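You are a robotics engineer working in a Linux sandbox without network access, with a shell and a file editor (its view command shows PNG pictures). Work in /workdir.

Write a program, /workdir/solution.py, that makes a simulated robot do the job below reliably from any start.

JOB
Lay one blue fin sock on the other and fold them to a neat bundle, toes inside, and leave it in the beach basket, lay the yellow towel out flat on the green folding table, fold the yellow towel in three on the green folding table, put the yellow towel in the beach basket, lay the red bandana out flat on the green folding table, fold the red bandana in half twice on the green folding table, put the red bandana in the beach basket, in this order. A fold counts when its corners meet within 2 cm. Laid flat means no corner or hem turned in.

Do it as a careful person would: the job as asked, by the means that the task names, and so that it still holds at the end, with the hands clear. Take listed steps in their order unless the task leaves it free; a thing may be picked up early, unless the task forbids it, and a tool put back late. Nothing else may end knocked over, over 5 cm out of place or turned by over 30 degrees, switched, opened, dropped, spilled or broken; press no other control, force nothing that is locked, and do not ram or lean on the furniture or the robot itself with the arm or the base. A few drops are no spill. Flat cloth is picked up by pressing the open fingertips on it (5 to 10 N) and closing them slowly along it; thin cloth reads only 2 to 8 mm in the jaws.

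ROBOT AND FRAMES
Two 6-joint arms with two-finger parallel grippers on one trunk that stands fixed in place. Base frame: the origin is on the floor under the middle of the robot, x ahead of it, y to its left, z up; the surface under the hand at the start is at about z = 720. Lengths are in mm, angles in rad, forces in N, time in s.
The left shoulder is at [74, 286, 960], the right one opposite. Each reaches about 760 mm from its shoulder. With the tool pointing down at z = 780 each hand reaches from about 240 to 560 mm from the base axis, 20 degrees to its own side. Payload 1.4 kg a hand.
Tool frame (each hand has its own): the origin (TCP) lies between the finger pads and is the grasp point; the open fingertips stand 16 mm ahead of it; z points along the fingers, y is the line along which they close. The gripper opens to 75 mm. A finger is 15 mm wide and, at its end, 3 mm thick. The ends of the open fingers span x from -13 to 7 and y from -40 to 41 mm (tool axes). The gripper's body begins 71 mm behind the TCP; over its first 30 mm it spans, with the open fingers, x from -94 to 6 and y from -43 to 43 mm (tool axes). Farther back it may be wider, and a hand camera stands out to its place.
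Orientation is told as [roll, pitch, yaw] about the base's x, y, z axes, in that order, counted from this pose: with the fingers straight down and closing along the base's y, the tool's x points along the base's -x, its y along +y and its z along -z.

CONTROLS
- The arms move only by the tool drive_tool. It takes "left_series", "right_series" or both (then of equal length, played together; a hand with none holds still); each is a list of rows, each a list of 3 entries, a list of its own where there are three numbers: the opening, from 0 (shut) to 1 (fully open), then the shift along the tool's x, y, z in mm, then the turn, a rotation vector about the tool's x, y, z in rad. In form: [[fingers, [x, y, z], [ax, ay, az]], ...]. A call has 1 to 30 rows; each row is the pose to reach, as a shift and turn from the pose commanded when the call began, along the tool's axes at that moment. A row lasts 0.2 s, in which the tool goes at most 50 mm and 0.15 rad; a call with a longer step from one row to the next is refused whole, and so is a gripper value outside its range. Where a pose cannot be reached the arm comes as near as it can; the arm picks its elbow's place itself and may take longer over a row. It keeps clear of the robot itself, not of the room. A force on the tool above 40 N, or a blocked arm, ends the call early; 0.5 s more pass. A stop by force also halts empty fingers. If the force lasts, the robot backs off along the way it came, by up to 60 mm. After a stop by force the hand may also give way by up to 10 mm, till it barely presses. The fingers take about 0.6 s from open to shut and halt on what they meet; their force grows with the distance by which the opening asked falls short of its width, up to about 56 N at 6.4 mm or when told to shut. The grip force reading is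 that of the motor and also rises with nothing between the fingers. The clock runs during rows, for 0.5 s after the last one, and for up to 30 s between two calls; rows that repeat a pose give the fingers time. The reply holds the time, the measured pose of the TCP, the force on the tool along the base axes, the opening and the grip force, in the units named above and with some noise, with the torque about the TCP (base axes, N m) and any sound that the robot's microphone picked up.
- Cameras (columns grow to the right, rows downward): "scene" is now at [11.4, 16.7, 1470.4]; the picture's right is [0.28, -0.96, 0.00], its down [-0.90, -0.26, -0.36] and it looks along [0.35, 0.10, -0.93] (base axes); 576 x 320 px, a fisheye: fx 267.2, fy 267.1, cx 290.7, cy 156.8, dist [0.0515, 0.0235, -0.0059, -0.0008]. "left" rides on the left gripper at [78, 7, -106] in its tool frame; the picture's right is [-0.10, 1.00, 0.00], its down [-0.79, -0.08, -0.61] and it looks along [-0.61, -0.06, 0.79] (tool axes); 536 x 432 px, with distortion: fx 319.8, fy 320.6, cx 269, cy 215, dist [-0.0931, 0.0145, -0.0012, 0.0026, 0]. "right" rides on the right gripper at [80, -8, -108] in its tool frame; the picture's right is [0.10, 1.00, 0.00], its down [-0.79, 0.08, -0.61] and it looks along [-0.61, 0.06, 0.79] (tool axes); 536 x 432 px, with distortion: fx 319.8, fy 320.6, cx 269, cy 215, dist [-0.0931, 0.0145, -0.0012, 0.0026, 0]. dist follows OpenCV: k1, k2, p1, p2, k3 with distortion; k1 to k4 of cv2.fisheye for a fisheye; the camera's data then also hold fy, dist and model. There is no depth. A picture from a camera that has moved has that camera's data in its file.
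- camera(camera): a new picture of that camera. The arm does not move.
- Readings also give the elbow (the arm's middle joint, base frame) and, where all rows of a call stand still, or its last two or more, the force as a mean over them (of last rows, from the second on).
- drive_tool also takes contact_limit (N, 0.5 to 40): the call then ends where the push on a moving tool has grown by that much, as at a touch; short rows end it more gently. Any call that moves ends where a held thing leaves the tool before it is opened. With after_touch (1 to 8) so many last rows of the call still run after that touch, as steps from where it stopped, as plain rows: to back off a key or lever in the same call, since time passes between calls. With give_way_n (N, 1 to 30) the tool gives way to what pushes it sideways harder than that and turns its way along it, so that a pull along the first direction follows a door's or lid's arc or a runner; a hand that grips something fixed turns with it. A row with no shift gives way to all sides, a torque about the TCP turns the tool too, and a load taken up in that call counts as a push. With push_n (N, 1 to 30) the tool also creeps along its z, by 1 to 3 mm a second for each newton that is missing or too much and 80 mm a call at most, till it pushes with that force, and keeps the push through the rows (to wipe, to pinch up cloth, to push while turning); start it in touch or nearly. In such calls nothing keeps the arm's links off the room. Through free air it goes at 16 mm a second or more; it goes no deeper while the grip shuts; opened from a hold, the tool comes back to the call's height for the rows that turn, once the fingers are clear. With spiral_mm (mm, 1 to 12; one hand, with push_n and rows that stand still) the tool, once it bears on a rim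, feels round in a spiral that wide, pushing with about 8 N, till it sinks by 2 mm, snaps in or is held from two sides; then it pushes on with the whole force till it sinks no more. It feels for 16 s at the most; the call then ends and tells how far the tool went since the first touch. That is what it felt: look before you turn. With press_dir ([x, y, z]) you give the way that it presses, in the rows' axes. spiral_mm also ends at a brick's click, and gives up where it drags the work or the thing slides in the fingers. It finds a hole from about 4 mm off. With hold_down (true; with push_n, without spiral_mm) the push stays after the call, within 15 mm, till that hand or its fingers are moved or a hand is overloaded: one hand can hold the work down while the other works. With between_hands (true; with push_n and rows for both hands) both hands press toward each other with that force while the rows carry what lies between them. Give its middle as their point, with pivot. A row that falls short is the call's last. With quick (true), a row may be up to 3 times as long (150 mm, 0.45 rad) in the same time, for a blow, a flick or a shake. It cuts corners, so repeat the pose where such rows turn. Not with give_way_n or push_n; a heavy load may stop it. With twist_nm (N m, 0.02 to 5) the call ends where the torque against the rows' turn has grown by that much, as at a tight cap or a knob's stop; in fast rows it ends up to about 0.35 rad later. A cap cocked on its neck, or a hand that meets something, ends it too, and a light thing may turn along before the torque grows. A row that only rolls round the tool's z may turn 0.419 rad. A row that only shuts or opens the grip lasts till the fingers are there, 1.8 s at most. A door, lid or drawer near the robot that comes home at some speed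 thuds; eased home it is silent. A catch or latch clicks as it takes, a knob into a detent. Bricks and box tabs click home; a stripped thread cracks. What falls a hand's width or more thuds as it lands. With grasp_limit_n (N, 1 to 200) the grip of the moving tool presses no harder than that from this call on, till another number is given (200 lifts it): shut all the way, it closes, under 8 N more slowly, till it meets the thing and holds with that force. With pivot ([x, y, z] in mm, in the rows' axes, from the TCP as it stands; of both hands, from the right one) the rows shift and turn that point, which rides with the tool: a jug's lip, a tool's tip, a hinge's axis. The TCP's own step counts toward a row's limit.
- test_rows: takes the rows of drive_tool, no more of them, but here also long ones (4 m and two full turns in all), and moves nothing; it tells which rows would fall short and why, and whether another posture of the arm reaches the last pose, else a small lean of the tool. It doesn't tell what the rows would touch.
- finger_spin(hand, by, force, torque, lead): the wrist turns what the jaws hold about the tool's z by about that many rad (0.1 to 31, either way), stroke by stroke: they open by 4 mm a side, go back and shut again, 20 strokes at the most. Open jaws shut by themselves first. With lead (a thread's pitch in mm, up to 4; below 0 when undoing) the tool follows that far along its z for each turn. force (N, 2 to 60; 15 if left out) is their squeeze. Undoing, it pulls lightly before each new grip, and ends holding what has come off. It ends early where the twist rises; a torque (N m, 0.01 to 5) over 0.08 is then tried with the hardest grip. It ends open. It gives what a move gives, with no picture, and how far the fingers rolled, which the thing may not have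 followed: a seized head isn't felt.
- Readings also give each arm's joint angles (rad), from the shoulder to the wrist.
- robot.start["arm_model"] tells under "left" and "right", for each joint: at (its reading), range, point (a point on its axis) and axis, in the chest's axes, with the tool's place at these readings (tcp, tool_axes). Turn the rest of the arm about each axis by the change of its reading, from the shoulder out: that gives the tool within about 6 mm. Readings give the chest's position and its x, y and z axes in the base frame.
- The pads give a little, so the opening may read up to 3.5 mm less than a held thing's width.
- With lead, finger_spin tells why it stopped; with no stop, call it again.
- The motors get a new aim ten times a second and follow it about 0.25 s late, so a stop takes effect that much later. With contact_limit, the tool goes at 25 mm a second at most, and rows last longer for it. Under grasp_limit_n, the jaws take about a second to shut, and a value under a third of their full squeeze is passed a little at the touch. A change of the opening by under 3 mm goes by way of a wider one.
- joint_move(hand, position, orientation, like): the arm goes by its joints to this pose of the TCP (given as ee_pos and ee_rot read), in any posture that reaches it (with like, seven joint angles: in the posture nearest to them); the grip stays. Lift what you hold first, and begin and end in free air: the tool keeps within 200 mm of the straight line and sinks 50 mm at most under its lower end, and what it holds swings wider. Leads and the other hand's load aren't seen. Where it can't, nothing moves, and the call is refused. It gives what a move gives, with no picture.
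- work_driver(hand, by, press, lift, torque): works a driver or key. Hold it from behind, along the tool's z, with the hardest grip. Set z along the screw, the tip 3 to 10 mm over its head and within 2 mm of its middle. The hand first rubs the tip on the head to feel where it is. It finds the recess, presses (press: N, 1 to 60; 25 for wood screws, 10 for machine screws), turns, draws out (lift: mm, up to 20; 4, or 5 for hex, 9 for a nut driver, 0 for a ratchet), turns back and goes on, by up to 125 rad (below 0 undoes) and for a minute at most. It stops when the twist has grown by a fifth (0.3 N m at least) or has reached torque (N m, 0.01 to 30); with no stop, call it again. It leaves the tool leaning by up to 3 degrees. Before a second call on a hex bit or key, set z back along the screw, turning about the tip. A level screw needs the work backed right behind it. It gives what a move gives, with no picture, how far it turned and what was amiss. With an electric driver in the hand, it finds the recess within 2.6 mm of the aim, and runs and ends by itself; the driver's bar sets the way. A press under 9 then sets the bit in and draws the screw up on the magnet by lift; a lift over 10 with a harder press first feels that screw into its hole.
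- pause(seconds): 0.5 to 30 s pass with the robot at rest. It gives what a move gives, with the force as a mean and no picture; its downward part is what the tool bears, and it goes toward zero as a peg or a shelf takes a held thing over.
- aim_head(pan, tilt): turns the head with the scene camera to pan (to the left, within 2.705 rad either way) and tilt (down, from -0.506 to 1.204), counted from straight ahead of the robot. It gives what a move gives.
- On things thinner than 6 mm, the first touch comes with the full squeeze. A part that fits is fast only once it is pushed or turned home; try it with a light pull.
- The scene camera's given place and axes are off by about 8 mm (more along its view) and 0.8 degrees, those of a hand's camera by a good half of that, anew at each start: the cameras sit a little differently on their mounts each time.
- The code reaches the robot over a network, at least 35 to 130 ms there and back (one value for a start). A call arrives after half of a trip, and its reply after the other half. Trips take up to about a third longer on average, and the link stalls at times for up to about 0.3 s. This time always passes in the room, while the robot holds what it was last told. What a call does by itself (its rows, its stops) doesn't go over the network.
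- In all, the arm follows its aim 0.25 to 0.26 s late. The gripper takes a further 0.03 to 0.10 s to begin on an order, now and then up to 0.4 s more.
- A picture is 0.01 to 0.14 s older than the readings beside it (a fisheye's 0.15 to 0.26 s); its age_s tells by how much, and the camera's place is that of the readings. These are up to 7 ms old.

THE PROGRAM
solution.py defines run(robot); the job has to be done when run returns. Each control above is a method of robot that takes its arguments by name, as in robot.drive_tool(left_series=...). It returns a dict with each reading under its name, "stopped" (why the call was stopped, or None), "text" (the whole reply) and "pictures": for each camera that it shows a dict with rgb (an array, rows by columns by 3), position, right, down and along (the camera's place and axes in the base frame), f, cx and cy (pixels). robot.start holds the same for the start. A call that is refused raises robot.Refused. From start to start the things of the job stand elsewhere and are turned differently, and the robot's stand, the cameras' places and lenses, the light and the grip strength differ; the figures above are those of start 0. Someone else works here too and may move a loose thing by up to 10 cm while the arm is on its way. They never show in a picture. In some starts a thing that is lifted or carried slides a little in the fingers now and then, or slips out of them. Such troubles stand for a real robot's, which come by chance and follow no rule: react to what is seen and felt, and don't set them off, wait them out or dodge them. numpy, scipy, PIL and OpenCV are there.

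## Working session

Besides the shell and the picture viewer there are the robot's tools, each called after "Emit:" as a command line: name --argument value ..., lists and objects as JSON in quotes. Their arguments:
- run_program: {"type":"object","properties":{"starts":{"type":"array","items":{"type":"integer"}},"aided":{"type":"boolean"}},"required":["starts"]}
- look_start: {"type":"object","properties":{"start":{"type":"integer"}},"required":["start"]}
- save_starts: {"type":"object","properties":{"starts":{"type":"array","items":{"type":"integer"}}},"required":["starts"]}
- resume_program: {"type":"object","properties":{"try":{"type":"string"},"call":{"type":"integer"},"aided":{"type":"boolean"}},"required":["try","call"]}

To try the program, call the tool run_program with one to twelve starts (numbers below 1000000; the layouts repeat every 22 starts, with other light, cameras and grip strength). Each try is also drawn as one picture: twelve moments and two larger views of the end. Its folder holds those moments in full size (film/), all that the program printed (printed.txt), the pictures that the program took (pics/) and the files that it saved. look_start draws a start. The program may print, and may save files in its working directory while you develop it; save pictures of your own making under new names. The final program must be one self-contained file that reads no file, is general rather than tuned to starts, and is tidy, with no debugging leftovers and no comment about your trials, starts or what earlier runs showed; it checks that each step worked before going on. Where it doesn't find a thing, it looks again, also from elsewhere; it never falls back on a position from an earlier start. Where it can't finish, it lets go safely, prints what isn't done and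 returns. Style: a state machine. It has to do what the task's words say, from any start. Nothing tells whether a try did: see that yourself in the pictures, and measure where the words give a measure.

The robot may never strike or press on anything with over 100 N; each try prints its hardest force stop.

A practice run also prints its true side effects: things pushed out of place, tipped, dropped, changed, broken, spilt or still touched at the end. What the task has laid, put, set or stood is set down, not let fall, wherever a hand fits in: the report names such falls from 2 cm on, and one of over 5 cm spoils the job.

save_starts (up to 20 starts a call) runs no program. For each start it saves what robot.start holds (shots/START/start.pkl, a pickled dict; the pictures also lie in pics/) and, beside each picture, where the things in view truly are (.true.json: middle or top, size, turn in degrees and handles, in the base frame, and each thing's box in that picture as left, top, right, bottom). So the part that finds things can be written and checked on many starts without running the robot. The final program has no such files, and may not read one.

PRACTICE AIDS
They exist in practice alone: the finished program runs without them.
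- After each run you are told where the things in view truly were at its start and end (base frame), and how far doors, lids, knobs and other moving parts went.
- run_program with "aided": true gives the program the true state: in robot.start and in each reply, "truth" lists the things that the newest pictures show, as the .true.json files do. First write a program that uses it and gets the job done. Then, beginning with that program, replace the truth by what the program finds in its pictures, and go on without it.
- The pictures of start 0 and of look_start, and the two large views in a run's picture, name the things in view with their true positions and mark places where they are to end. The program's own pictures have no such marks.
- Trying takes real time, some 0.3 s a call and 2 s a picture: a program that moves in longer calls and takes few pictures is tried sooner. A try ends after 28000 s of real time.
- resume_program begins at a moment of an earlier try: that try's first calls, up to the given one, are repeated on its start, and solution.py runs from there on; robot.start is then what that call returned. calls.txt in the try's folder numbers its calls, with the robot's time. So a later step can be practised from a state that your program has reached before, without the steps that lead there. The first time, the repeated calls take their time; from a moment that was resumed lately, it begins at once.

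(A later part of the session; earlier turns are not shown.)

View /workdir/tmp/a.png

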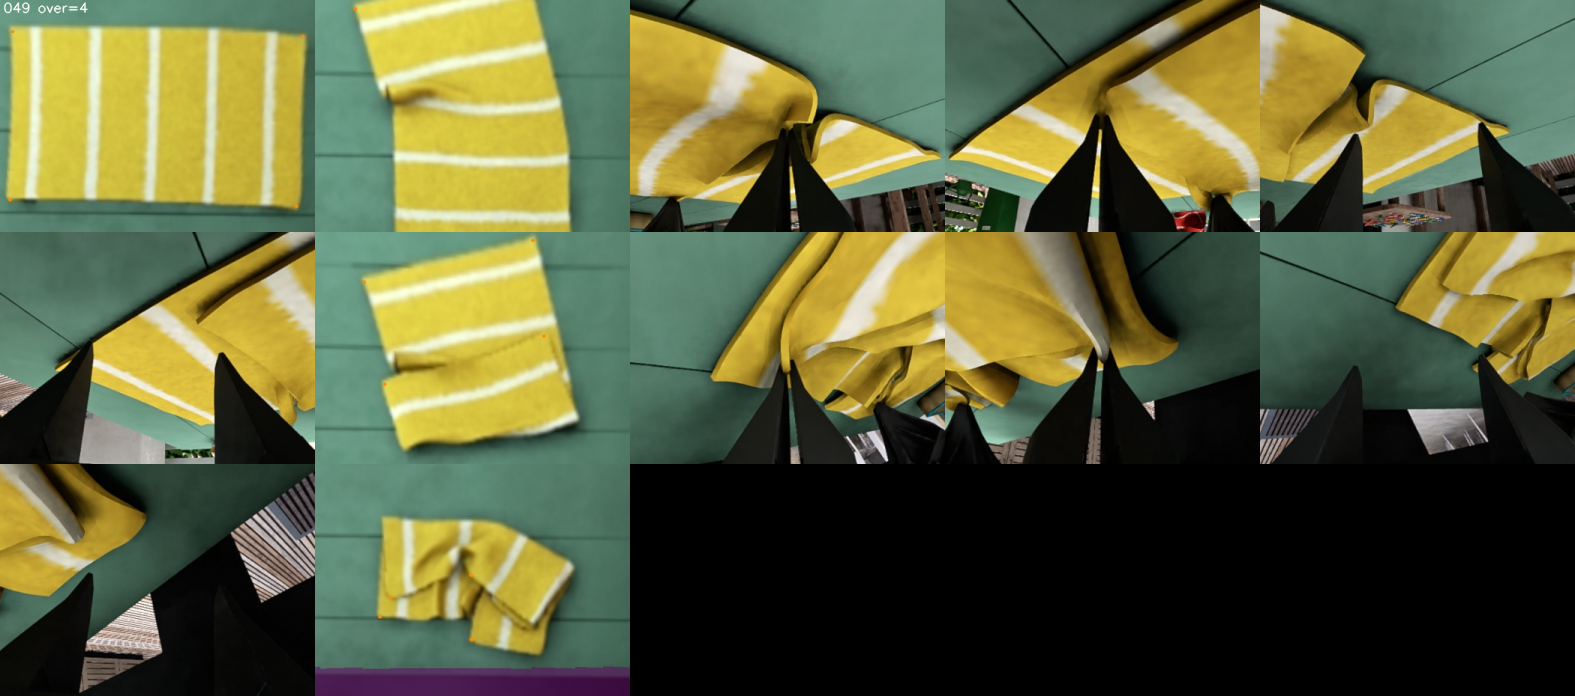

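```bash
cd /workdir && wc -l src/*.py dev/*.py && cat src/a_geometry.py src/b_vision.py
```

```text
   238 src/a_geometry.py
   246 src/b_vision.py
   233 src/c_rig.py
    98 src/d_calib.py
   190 src/e_plan.py
   248 src/f_bench.py
   100 src/g_cloth.py
    35 src/h_socks.py
   340 src/i_spread.py
    68 src/j_socks.py
    79 src/k_fold.py
    10 dev/build.py
    46 dev/cam.py
    55 dev/common.py
    72 dev/core.py
    10 dev/crop.py
    73 dev/debug.py
     8 dev/ed.py
    65 dev/exp1.py
    85 dev/exp10.py
    89 dev/exp11.py
    12 dev/exp12.py
    15 dev/exp13.py
    21 dev/exp14.py
    14 dev/exp15.py
    15 dev/exp16.py
    18 dev/exp17.py
    17 dev/exp18.py
    15 dev/exp19.py
    49 dev/exp2.py
    34 dev/exp3.py
    28 dev/exp4.py
    22 dev/exp5.py
    24 dev/exp6.py
    45 dev/exp7.py
    53 dev/exp8.py
    62 dev/exp9.py
    36 dev/off.py
    34 dev/probe1.py
    47 dev/probe2.py
  1895 dev/prog.py
    12 dev/rows.py
    14 dev/seq.py
    13 dev/sheet.py
    10 dev/show.py
     4 dev/tips.py
  4897 total
import copy
import itertools
import math

import cv2
import numpy as np
from scipy import ndimage, optimize
from scipy.spatial import cKDTree
from scipy.spatial.transform import Rotation
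from debug import note, show, nearest, lowest, V, shots  # dbg

TABLE_Z = 720.0
SHOULDER_Z = 960.0
JAW = 75.0
HANDS = ("left", "right")
SIDE = {"left": 1.0, "right": -1.0}
OTHER = {"left": "right", "right": "left"}
ARM_BASE = {hand: np.array([60.0, 300.0 * SIDE[hand]]) for hand in HANDS}
UPPER_ARM, FOREARM, WRIST_LINK, ELBOW_CRANK = 264.0, 252.3, 74.0, 0.2403
WRIST_TO_TCP = np.array([44.1, 0.0, 166.4])
TCP_TO_TIP = np.array([4.0, 0.0, 16.0])
FINGERS_DOWN = np.diag([-1.0, 1.0, -1.0])
UP = np.array([0.0, 0.0, 1.0])
PLATE_FRONT = 152.0
MAX_TWIST = 1.85
JOINT_STIFFNESS = np.array([68e3, 68e3, 68e3, 16e3, 16e3, 16e3])

# A pose is an array: the fingertips' place, the tool's yaw, tilt and roll, and the jaws' gap.
X, Y, Z, YAW, TILT, ROLL, GAP = range(7)


class Setback(Exception):
    """A step did not work out; the state machine looks again and carries on from what it sees."""


# ---------------------------------------------------------------- geometry

def unit(v):
    v = np.asarray(v, float)
    return v / np.maximum(np.linalg.norm(v, axis=-1, keepdims=True), 1e-9)


def dist(a, b):
    return np.linalg.norm(np.asarray(a, float) - np.asarray(b, float), axis=-1)


def heading(v):
    return math.atan2(v[1], v[0])


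def direction(angle):
    return np.array([math.cos(angle), math.sin(angle)])


def perp(v):
    v = np.asarray(v, float)
    return np.stack([-v[..., 1], v[..., 0]], -1)


def turned(v, angle):
    return np.asarray(v, float) * math.cos(angle) + perp(v) * math.sin(angle)


def wrap(angle, period=2 * math.pi):
    return (angle + period / 2) % period - period / 2


def spin(rotvec):
    return cv2.Rodrigues(np.asarray(rotvec, float))[0]


# ---------------------------------------------------------------- arm model

def tool_axes(pose):
    """Axes of a tool whose fingers lean by the pose's tilt toward its yaw, and by its roll to the left of that."""
    return spin(pose[YAW] * UP) @ spin([pose[ROLL], -pose[TILT], 0.0]) @ FINGERS_DOWN


def tool_angles(axes):
    """The yaw, tilt and roll that give these axes."""
    lean = unit(axes[:2, 2]) * math.acos(np.clip(-axes[2, 2], -1, 1))
    yaw = heading((spin([*perp(lean), 0.0]) @ axes @ FINGERS_DOWN)[:, 0])
    return (yaw, *turned(lean, -yaw))


def solve_arm(hand, pose):
    """Joint angles (signed as on the right arm) for a pose, and the reach to spare in mm."""
    axes = tool_axes(pose)
    x, y, z = axes.T
    wrist = pose[:3] - axes @ (WRIST_TO_TCP + TCP_TO_TIP)
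    q1 = heading(wrist[:2] - ARM_BASE[hand])
    out = np.array([math.cos(q1), math.sin(q1), 0.0])
    pitch = math.atan2(z @ out, z[2]) % (2 * math.pi)
    q5 = math.asin(max(-1.0, min(1.0, z[1] * out[0] - z[0] * out[1])))
    hinge = out * math.cos(pitch) - UP * math.sin(pitch)
    q6 = math.atan2(-(hinge @ y), hinge @ x)
    r = math.hypot(*(wrist[:2] - ARM_BASE[hand])) - 20.0 - WRIST_LINK * math.sin(pitch)
    h = wrist[2] - SHOULDER_Z - WRIST_LINK * math.cos(pitch)
    span = math.hypot(r, h)
    cosine = (span**2 - UPPER_ARM**2 - FOREARM**2) / (2 * UPPER_ARM * FOREARM)
    bend = math.acos(max(-1.0, min(1.0, cosine)))
    q2 = math.atan2(r, h) - math.atan2(FOREARM * math.sin(bend), UPPER_ARM + FOREARM * math.cos(bend))
    q3 = bend + ELBOW_CRANK
    return np.array([q1, q2, q3, pitch - q2 - q3, q5, q6]), UPPER_ARM + FOREARM - span


def arm_frames(hand, q):
    """The chain shoulder, elbow, wrist pitch joint, wrist, TCP, and the tool's axes."""
    out = np.array([math.cos(q[0]), math.sin(q[0]), 0.0])
    across = np.array([-out[1], out[0], 0.0])

    def link(angle):
        return out * math.sin(angle) + UP * math.cos(angle)

    pitch = q[1] + q[2] + q[3]
    shoulder = np.array([*ARM_BASE[hand], SHOULDER_Z]) + 20.0 * out
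    elbow = shoulder + UPPER_ARM * link(q[1])
    knuckle = elbow + FOREARM * link(q[1] + q[2] - ELBOW_CRANK)
    wrist = knuckle + WRIST_LINK * link(pitch)
    hinge = link(pitch + math.pi / 2)
    z = link(pitch) * math.cos(q[4]) + across * math.sin(q[4])
    side = across * math.cos(q[4]) - link(pitch) * math.sin(q[4])
    x = hinge * math.cos(q[5]) + side * math.sin(q[5])
    y = side * math.cos(q[5]) - hinge * math.sin(q[5])
    axes = np.array([x, y, z]).T
    return np.array([shoulder, elbow, knuckle, wrist, wrist + axes @ WRIST_TO_TCP]), axes


# Balls (x, y, z, radius) in the tool frame that cover the fingers, the gripper and its camera.
TOOL_BALLS = np.array([[-8, 0, -20, 14], [-25, 0, -50, 28], [-82, 36, -88, 32], [-82, -36, -88, 32], [-20, 38, -80, 29],
                       [-20, -38, -80, 29], [-44, 0, -130, 34], [25, 0, -115, 14], [85, 0, -112, 26]], float)


def arm_balls(hand, q):
    """Balls (x, y, z, radius) that cover the arm; those of the tool come first."""
    chain, axes = arm_frames(hand, q)
    tool = np.column_stack([chain[4] + TOOL_BALLS[:, :3] @ axes.T, TOOL_BALLS[:, 3]])
    links = np.vstack([chain[3], np.linspace(chain[2], chain[1], 7), np.linspace(chain[1], chain[0], 7)[1:]])
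    return np.vstack([tool, np.column_stack([links, [54, 74] + [66] * 5 + [72] * 7])])


def plate_gap(hand, q):
    """How far the hand and wrist keep from the plate that carries the arms."""
    balls = arm_balls(hand, q)[1:len(TOOL_BALLS) + 2]
    plate = np.clip(balls[:, :3], [-100, -410, 0], [PLATE_FRONT, 410, 895])
    return (dist(balls[:, :3], plate) - np.minimum(balls[:, 3], 46)).min()


def within_reach(hand, pose, spare=12.0):
    """Whether the arm takes this pose clear of its joint stops, its own plate and the table."""
    q, left_over = solve_arm(hand, pose)
    if left_over < spare or not (abs(q[0]) < 2.3 and -1.2 < q[1] < 1.95 and q[2] < 2.92
                                 and abs(q[3]) < 1.42 and abs(q[4]) < 1.3 and abs(q[5]) < 1.95):
        return False
    balls = arm_balls(hand, q)[2:len(TOOL_BALLS)]
    return bool(plate_gap(hand, q) > 13 and (balls[:, 2] - balls[:, 3] > TABLE_Z + 8).all())


def balls_gap(a, b):
    """The least distance between two sets of balls, or between each two of two rows of such sets."""
    a, b = a[..., :, None, :], b[..., None, :, :]
    return (dist(a[..., :3], b[..., :3]) - a[..., 3] - b[..., 3]).min((-1, -2))


def pose_balls(hand, pose):
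    return arm_balls(hand, solve_arm(hand, pose)[0])


def arms_gap(poses):
    """The distance between the two arms at these poses."""
    return balls_gap(*(pose_balls(hand, poses[hand]) for hand in HANDS))


def outward(hand, xy):
    """The heading from the arm's base to a point."""
    return heading(np.asarray(xy[:2], float) - ARM_BASE[hand])


def stance(hand, xy, height, yaw=None, tilt=0.0, gap=0.0, max_tilt=2.1, min_tilt=-0.4, spare=16.0):
    """The pose at this height over the table that leans most nearly by tilt; None if there is none."""
    yaw = outward(hand, xy) if yaw is None else yaw
    leans = tilt + 0.1 * np.array(sorted(range(-12, 22), key=abs))
    for lean in leans[(leans <= max(max_tilt, tilt)) & (leans >= min(min_tilt, tilt))]:
        pose = np.array([xy[0], xy[1], TABLE_Z + height, yaw, lean, 0.0, gap])
        if within_reach(hand, pose, spare):
            return pose
    return None


def leaned(hand, pose, lean):
    """The pose with the fingers leaning further away from the arm's base."""
    pose = np.array(pose, float)
    pose[TILT:GAP] += lean * direction(outward(hand, pose) - pose[YAW])
    return pose


LEANS = 0.08 * np.array(sorted(range(-6, 28), key=abs))


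def poise(hand, xy, height, yaw=None, lean=(0.0, 0.0), spare=16.0):
    """A pose for carrying, as near to this yaw and lean (base axes) as the arm allows; None if there is none."""
    bearing = outward(hand, xy)
    twist = 0.0 if yaw is None else np.clip(yaw - bearing, -MAX_TWIST, MAX_TWIST)
    for yaw in bearing + np.linspace(twist, 0.0, 1 + int(abs(twist) / 0.2)):
        pose = np.array([xy[0], xy[1], TABLE_Z + height, yaw, *turned(lean, -yaw), 0.0])
        for more in LEANS:
            if within_reach(hand, leaned(hand, pose, more), spare):
                return leaned(hand, pose, more)
    return None


def pressing(hand, pose, force):
    """The pose to command so that the soft joints press the fingertips straight down where they stand in this one."""
    def tip_frame(q):
        chain, axes = arm_frames(hand, q)
        return chain[4] + axes @ TCP_TO_TIP, axes

    q = solve_arm(hand, pose)[0]
    levers = np.array([tip_frame(q + 1e-4 * step)[0][2] - tip_frame(q)[0][2] for step in np.eye(6)]) / 1e-4
    tip, axes = tip_frame(q - force * levers / JOINT_STIFFNESS)
    yaw, tilt, roll = tool_angles(axes)
    return np.array([*tip, pose[YAW] + wrap(yaw - pose[YAW]), tilt, roll, pose[GAP]])


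def lean_of(pose):
    return turned(pose[TILT:GAP], pose[YAW])


def altered(pose, xy=None, height=None, gap=None, rise=0.0):
    pose = np.array(pose, float)
    if xy is not None:
        pose[:2] = xy
    if height is not None:
        pose[Z] = TABLE_Z + height
    if gap is not None:
        pose[GAP] = gap
    pose[Z] += rise
    return pose
# ---------------------------------------------------------------- pictures

TABLE_COLOUR = np.array([0.68, 1.0, 0.85], np.float32)


def disc(radius):
    size = 2 * max(1, int(round(radius))) + 1
    return cv2.getStructuringElement(cv2.MORPH_ELLIPSE, (size, size))


def grown(mask, radius):
    return cv2.dilate(mask.astype(np.uint8), disc(radius)) > 0


def shrunk(mask, radius):
    return cv2.erode(mask.astype(np.uint8), disc(radius)) > 0


def pieces(mask, least):
    """The connected parts of a mask with at least so many pixels, largest first."""
    count, labels, stats, _ = cv2.connectedComponentsWithStats(mask.astype(np.uint8))
    order = sorted(range(1, count), key=lambda i: -stats[i, cv2.CC_STAT_AREA])
    return [labels == i for i in order if stats[i, cv2.CC_STAT_AREA] >= least]


def coloured(image, name):
    """Which pixels have this colour, in an image scaled so that the table shows as TABLE_COLOUR."""
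    r, g, b = image[..., 0], image[..., 1], image[..., 2]
    if name == "green":
        return (g > 1.14 * r) & (g < 2.3 * r + 0.05) & (b < 1.03 * g) & (b > 0.62 * g) & (g > 0.22)
    if name == "blue":
        return (b > 1.3 * g + 0.03) & (b > 1.8 * r + 0.05)
    if name == "yellow":
        return (r > 0.92 * g) & (r < 1.55 * g) & (b < 0.66 * g - 0.03) & (g > 0.25)
    if name == "red":
        return (r > 1.55 * g + 0.04) & (r > 1.6 * b + 0.04) & (b > 0.62 * g - 0.04)
    if name == "white":
        return (r > 0.9 * g) & (r > 0.9 * b) & (r > 0.85)
    if name == "tan":
        return (r > 1.0 * g) & (r < 1.8 * g) & (b < 0.75 * g) & (g > 0.1)
    return (image.max(-1) < 0.55) & (image.max(-1) - image.min(-1) < 0.09)


class View:
    """One picture with the model of the camera that took it."""

    def __init__(self, picture):
        self.rgb = np.ascontiguousarray(picture["rgb"], dtype=np.uint8)
        self.origin = np.array(picture["position"], float)
        self.axes = np.array([picture[k] for k in ("right", "down", "along")], float).T
        self.focal = np.array([picture["f"], picture.get("fy", picture["f"])], float)
        self.centre = np.array([picture["cx"], picture["cy"]], float)
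        self.fisheye = picture.get("model") == "fisheye"
        self.lens = np.array(picture.get("dist", np.zeros(5)), float)
        self.image = None
        self.hidden = np.zeros(self.rgb.shape[:2], bool)

    def balance(self, fallback):
        """Scales the colours by those of the table, and returns the table's colour."""
        rows, cols = np.mgrid[2:self.rgb.shape[0]:6, 2:self.rgb.shape[1]:6].reshape(2, -1)
        x, y = self.on_plane(np.column_stack([cols, rows]), TABLE_Z).T
        samples = self.rgb[rows, cols].astype(np.float32)
        r, g, b = samples.T
        table = ((g > 1.17 * r) & (g < 2.1 * r) & (b < 1.12 * g) & (b > 0.65 * g) & (g > 40)
                 & (x > 150) & (x < 850) & (abs(y) < 700))
        colour = np.median(samples[table], axis=0) if table.sum() > 120 else fallback
        self.image = self.rgb.astype(np.float32) * (TABLE_COLOUR / colour).astype(np.float32)
        return colour

    def remounted(self, mount):
        """This view with the camera shifted (mm) and turned (mrad) along its own axes."""
        view = copy.copy(self)
        view.origin = self.origin + self.axes @ mount[:3]
        view.axes = self.axes @ spin(mount[3:] / 1000)
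        return view

    def pixels(self, points):
        """Where points of the base frame show; far outside the picture if they do not."""
        local = (np.asarray(points, float) - self.origin) @ self.axes
        x, y, z = local[..., 0], local[..., 1], local[..., 2]
        k = self.lens
        if self.fisheye:
            r = np.maximum(np.hypot(x, y), 1e-9)
            t = np.arctan2(r, z)
            t2 = t * t
            scale = t * (1 + t2 * (k[0] + t2 * (k[1] + t2 * (k[2] + t2 * k[3])))) / r
            u, v, seen = x * scale, y * scale, t < 1.45
        else:
            depth = np.maximum(z, 1e-3)
            x, y = x / depth, y / depth
            r2 = np.minimum(x * x + y * y, 4.0)
            scale = 1 + r2 * (k[0] + r2 * (k[1] + r2 * k[4]))
            u = x * scale + 2 * k[2] * x * y + k[3] * (r2 + 2 * x * x)
            v = y * scale + k[2] * (r2 + 2 * y * y) + 2 * k[3] * x * y
            seen = r2 < 2.2
        return np.where(seen[..., None], np.stack([u, v], -1) * self.focal + self.centre, -1e4)

    def rays(self, pixels):
        pixels = np.asarray(pixels, float).reshape(-1, 1, 2)
        matrix = np.array([[self.focal[0], 0, self.centre[0]], [0, self.focal[1], self.centre[1]], [0, 0, 1]])
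        undistort = cv2.fisheye.undistortPoints if self.fisheye else cv2.undistortPoints
        flat = undistort(pixels, matrix, self.lens).reshape(-1, 2)
        return np.column_stack([flat, np.ones(len(flat))]) @ self.axes.T

    def on_plane(self, pixels, z):
        rays = self.rays(pixels)
        return self.origin[:2] + rays[:, :2] * ((z - self.origin[2]) / np.minimum(rays[:, 2:], -1e-3))


class Chart:
    """A view redrawn as seen from straight above: columns run along x, rows along y."""

    def __init__(self, view, low, high, step, height=3.0):
        self.low, self.step = np.array(low, float), step
        xs, ys = (np.arange(low[i], high[i], step) for i in range(2))
        self.grid = np.stack(np.meshgrid(xs, ys), -1)
        level = np.full(self.grid.shape[:2] + (1,), TABLE_Z + height)
        where = view.pixels(np.concatenate([self.grid, level], -1)).astype(np.float32)
        self.image = cv2.remap(view.image, where, None, cv2.INTER_LINEAR)
        self.seen = cv2.remap((~view.hidden).astype(np.float32), where, None, cv2.INTER_LINEAR) > 0.99

    def complete_with(self, other):
        fresh = other.seen & ~self.seen
        self.image[fresh] = other.image[fresh]
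        self.seen |= fresh

    def mask(self, colour):
        return coloured(self.image, colour) & self.seen

    def cells(self, xy):
        return (np.asarray(xy, float) - self.low) / self.step

    def at(self, layer, xy):
        """The values of a layer of this chart at points of the table."""
        cells = np.round(self.cells(xy)).astype(int)
        return layer[np.clip(cells[..., 1], 0, layer.shape[0] - 1), np.clip(cells[..., 0], 0, layer.shape[1] - 1)]

    def polygon(self, corners):
        layer = np.zeros(self.seen.shape, np.uint8)
        cv2.fillPoly(layer, [np.round(self.cells(corners)).astype(np.int32)], 1)
        return layer > 0

    def depth(self, mask):
        """How many mm each cell lies inside the mask."""
        return cv2.distanceTransform(mask.astype(np.uint8), cv2.DIST_L2, 5) * self.step

    def patches(self, colour, least, within=None):
        """The pieces of cloth of this colour, with their white pattern, from an area of least mm2 on."""
        allowed = self.seen if within is None else within
        mask = self.mask(colour) & allowed
        if colour != "blue":
            core = grown(shrunk(mask, 2 / self.step), 2 / self.step)
            mask = core | (self.mask("white") & allowed & grown(core, 26 / self.step))
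            bridged = shrunk(grown(mask, 9 / self.step), 9 / self.step)
            mask |= bridged & ~self.mask("green") & self.seen
        mask = grown(shrunk(mask, 2 / self.step), 2 / self.step)
        found = [ndimage.binary_fill_holes(part) for part in pieces(mask, least / self.step**2)]
        return [Patch(self, part) for part in found if (part & self.mask(colour)).sum() > 0.3 * part.sum()]


class Patch:
    """The outline of a thing on a chart: points counter-clockwise, 2 mm apart."""

    SPACING = 2.0

    def __init__(self, chart, mask):
        self.chart, self.mask = chart, mask
        self.area = mask.sum() * chart.step**2
        self.centre = chart.grid[mask].mean(0)
        contour = max(cv2.findContours(mask.astype(np.uint8), cv2.RETR_EXTERNAL, cv2.CHAIN_APPROX_NONE)[0], key=len)
        ring = contour[:, 0].astype(float)[::1 if cv2.contourArea(contour, True) > 0 else -1]
        ring = ndimage.gaussian_filter1d(chart.low + chart.step * ring, 1.0, axis=0, mode="wrap")
        ring = np.vstack([ring, ring[:1]])
        run = np.r_[0, np.cumsum(dist(ring[1:], ring[:-1]))]
        marks = np.linspace(0, run[-1], max(8, int(run[-1] / self.SPACING)), endpoint=False)
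        ring = np.column_stack([np.interp(marks, run, ring[:, i]) for i in range(2)])
        self.normals = -perp(unit(np.roll(ring, -2, 0) - np.roll(ring, 2, 0)))
        self.outline = ring + 0.5 * chart.step * self.normals
        self.real = chart.at(shrunk(chart.seen, 3 / chart.step + 1), self.outline)
        inner = (self.outline > chart.low + 4) & (self.outline < chart.grid[-1, -1] - 4)
        self.real &= inner.all(1)

    def farthest(self, way):
        return self.outline[np.argmax(self.outline @ way)]

    def corners(self, leg=34.0, widest=2.3):
        """The places where the outline comes to a point."""
        ring, count = self.outline, len(self.outline)
        k = int(leg / self.SPACING)
        before, after = unit(ring - np.roll(ring, k, 0)), unit(np.roll(ring, -k, 0) - ring)
        turn = np.arctan2((perp(before) * after).sum(1), (before * after).sum(1))
        peaks = (turn == ndimage.maximum_filter1d(turn, k, mode="wrap")) & (turn > math.pi - widest)
        peaks &= ndimage.minimum_filter1d(self.real, k, mode="wrap")
        return [Corner(*(ring[(i + way * np.arange(count // 2)) % count] for way in (1, -1)), k)
                for i in np.nonzero(peaks)[0] if count > 4 * k]


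class Corner:
    """A point of an outline, with the two straight edges that leave it."""

    def __init__(self, onward, backward, k):
        self.edges, self.lengths, anchors, self.crook = [], [], [], 0.0
        for side in (onward, backward):
            leg = side[3:k + 1]
            way = np.linalg.eigh(np.cov(leg.T))[1][:, 1]
            way = way * np.sign(way @ (leg[-1] - leg[0]))
            off = abs((side - leg.mean(0)) @ perp(way))
            strays = np.nonzero(off[k:] > 3 + 0.16 * np.arange(len(off) - k))[0]
            self.edges.append(way)
            self.lengths.append(Patch.SPACING * (k + strays[0] if len(strays) else len(side)))
            self.crook = max(self.crook, off[3:k + 1].max())
            anchors.append(leg.mean(0))
        self.angle = math.acos(np.clip(self.edges[0] @ self.edges[1], -1, 1))
        self.inward = unit(self.edges[0] + self.edges[1])
        normals = perp(self.edges)
        meet = np.linalg.lstsq(normals, (normals * anchors).sum(1), rcond=None)[0]
        self.blunt = float(dist(meet, onward[0]))
        self.point = meet if self.blunt < 7 else onward[0]

    def squareness(self):
        """How much this looks like one of the cloth's own corners lying free, from 0 to 1."""
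        flaws = (self.angle - math.pi / 2) / 0.3, self.crook / 2.5, self.blunt / 9
        return math.exp(-0.5 * sum(flaw**2 for flaw in flaws))


class Rect:
    """A rectangle on the table: its middle, the heading of its first side, and its two sizes."""

    def __init__(self, centre, angle, size):
        self.centre, self.angle, self.size = np.array(centre, float), angle, np.array(size, float)
        self.axes = np.array([direction(angle), perp(direction(angle))])

    @classmethod
    def around(cls, points):
        """The smallest rectangle round the points, its first side the one nearer to the x axis."""
        centre, size, degrees = cv2.minAreaRect(np.asarray(points, np.float32))
        quarter = round(degrees / 90)
        return cls(centre, math.radians(degrees - 90 * quarter), size[::-1] if quarter % 2 else size)

    def corners(self, margin=0.0):
        signs = np.array([[-1, -1], [1, -1], [1, 1], [-1, 1]])
        return self.centre + (signs * (self.size / 2 + margin)) @ self.axes

    def inside(self, xy):
        """How far points lie inside; negative outside."""
        return (self.size / 2 - abs((np.asarray(xy, float) - self.centre) @ self.axes.T)).min(-1)
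```

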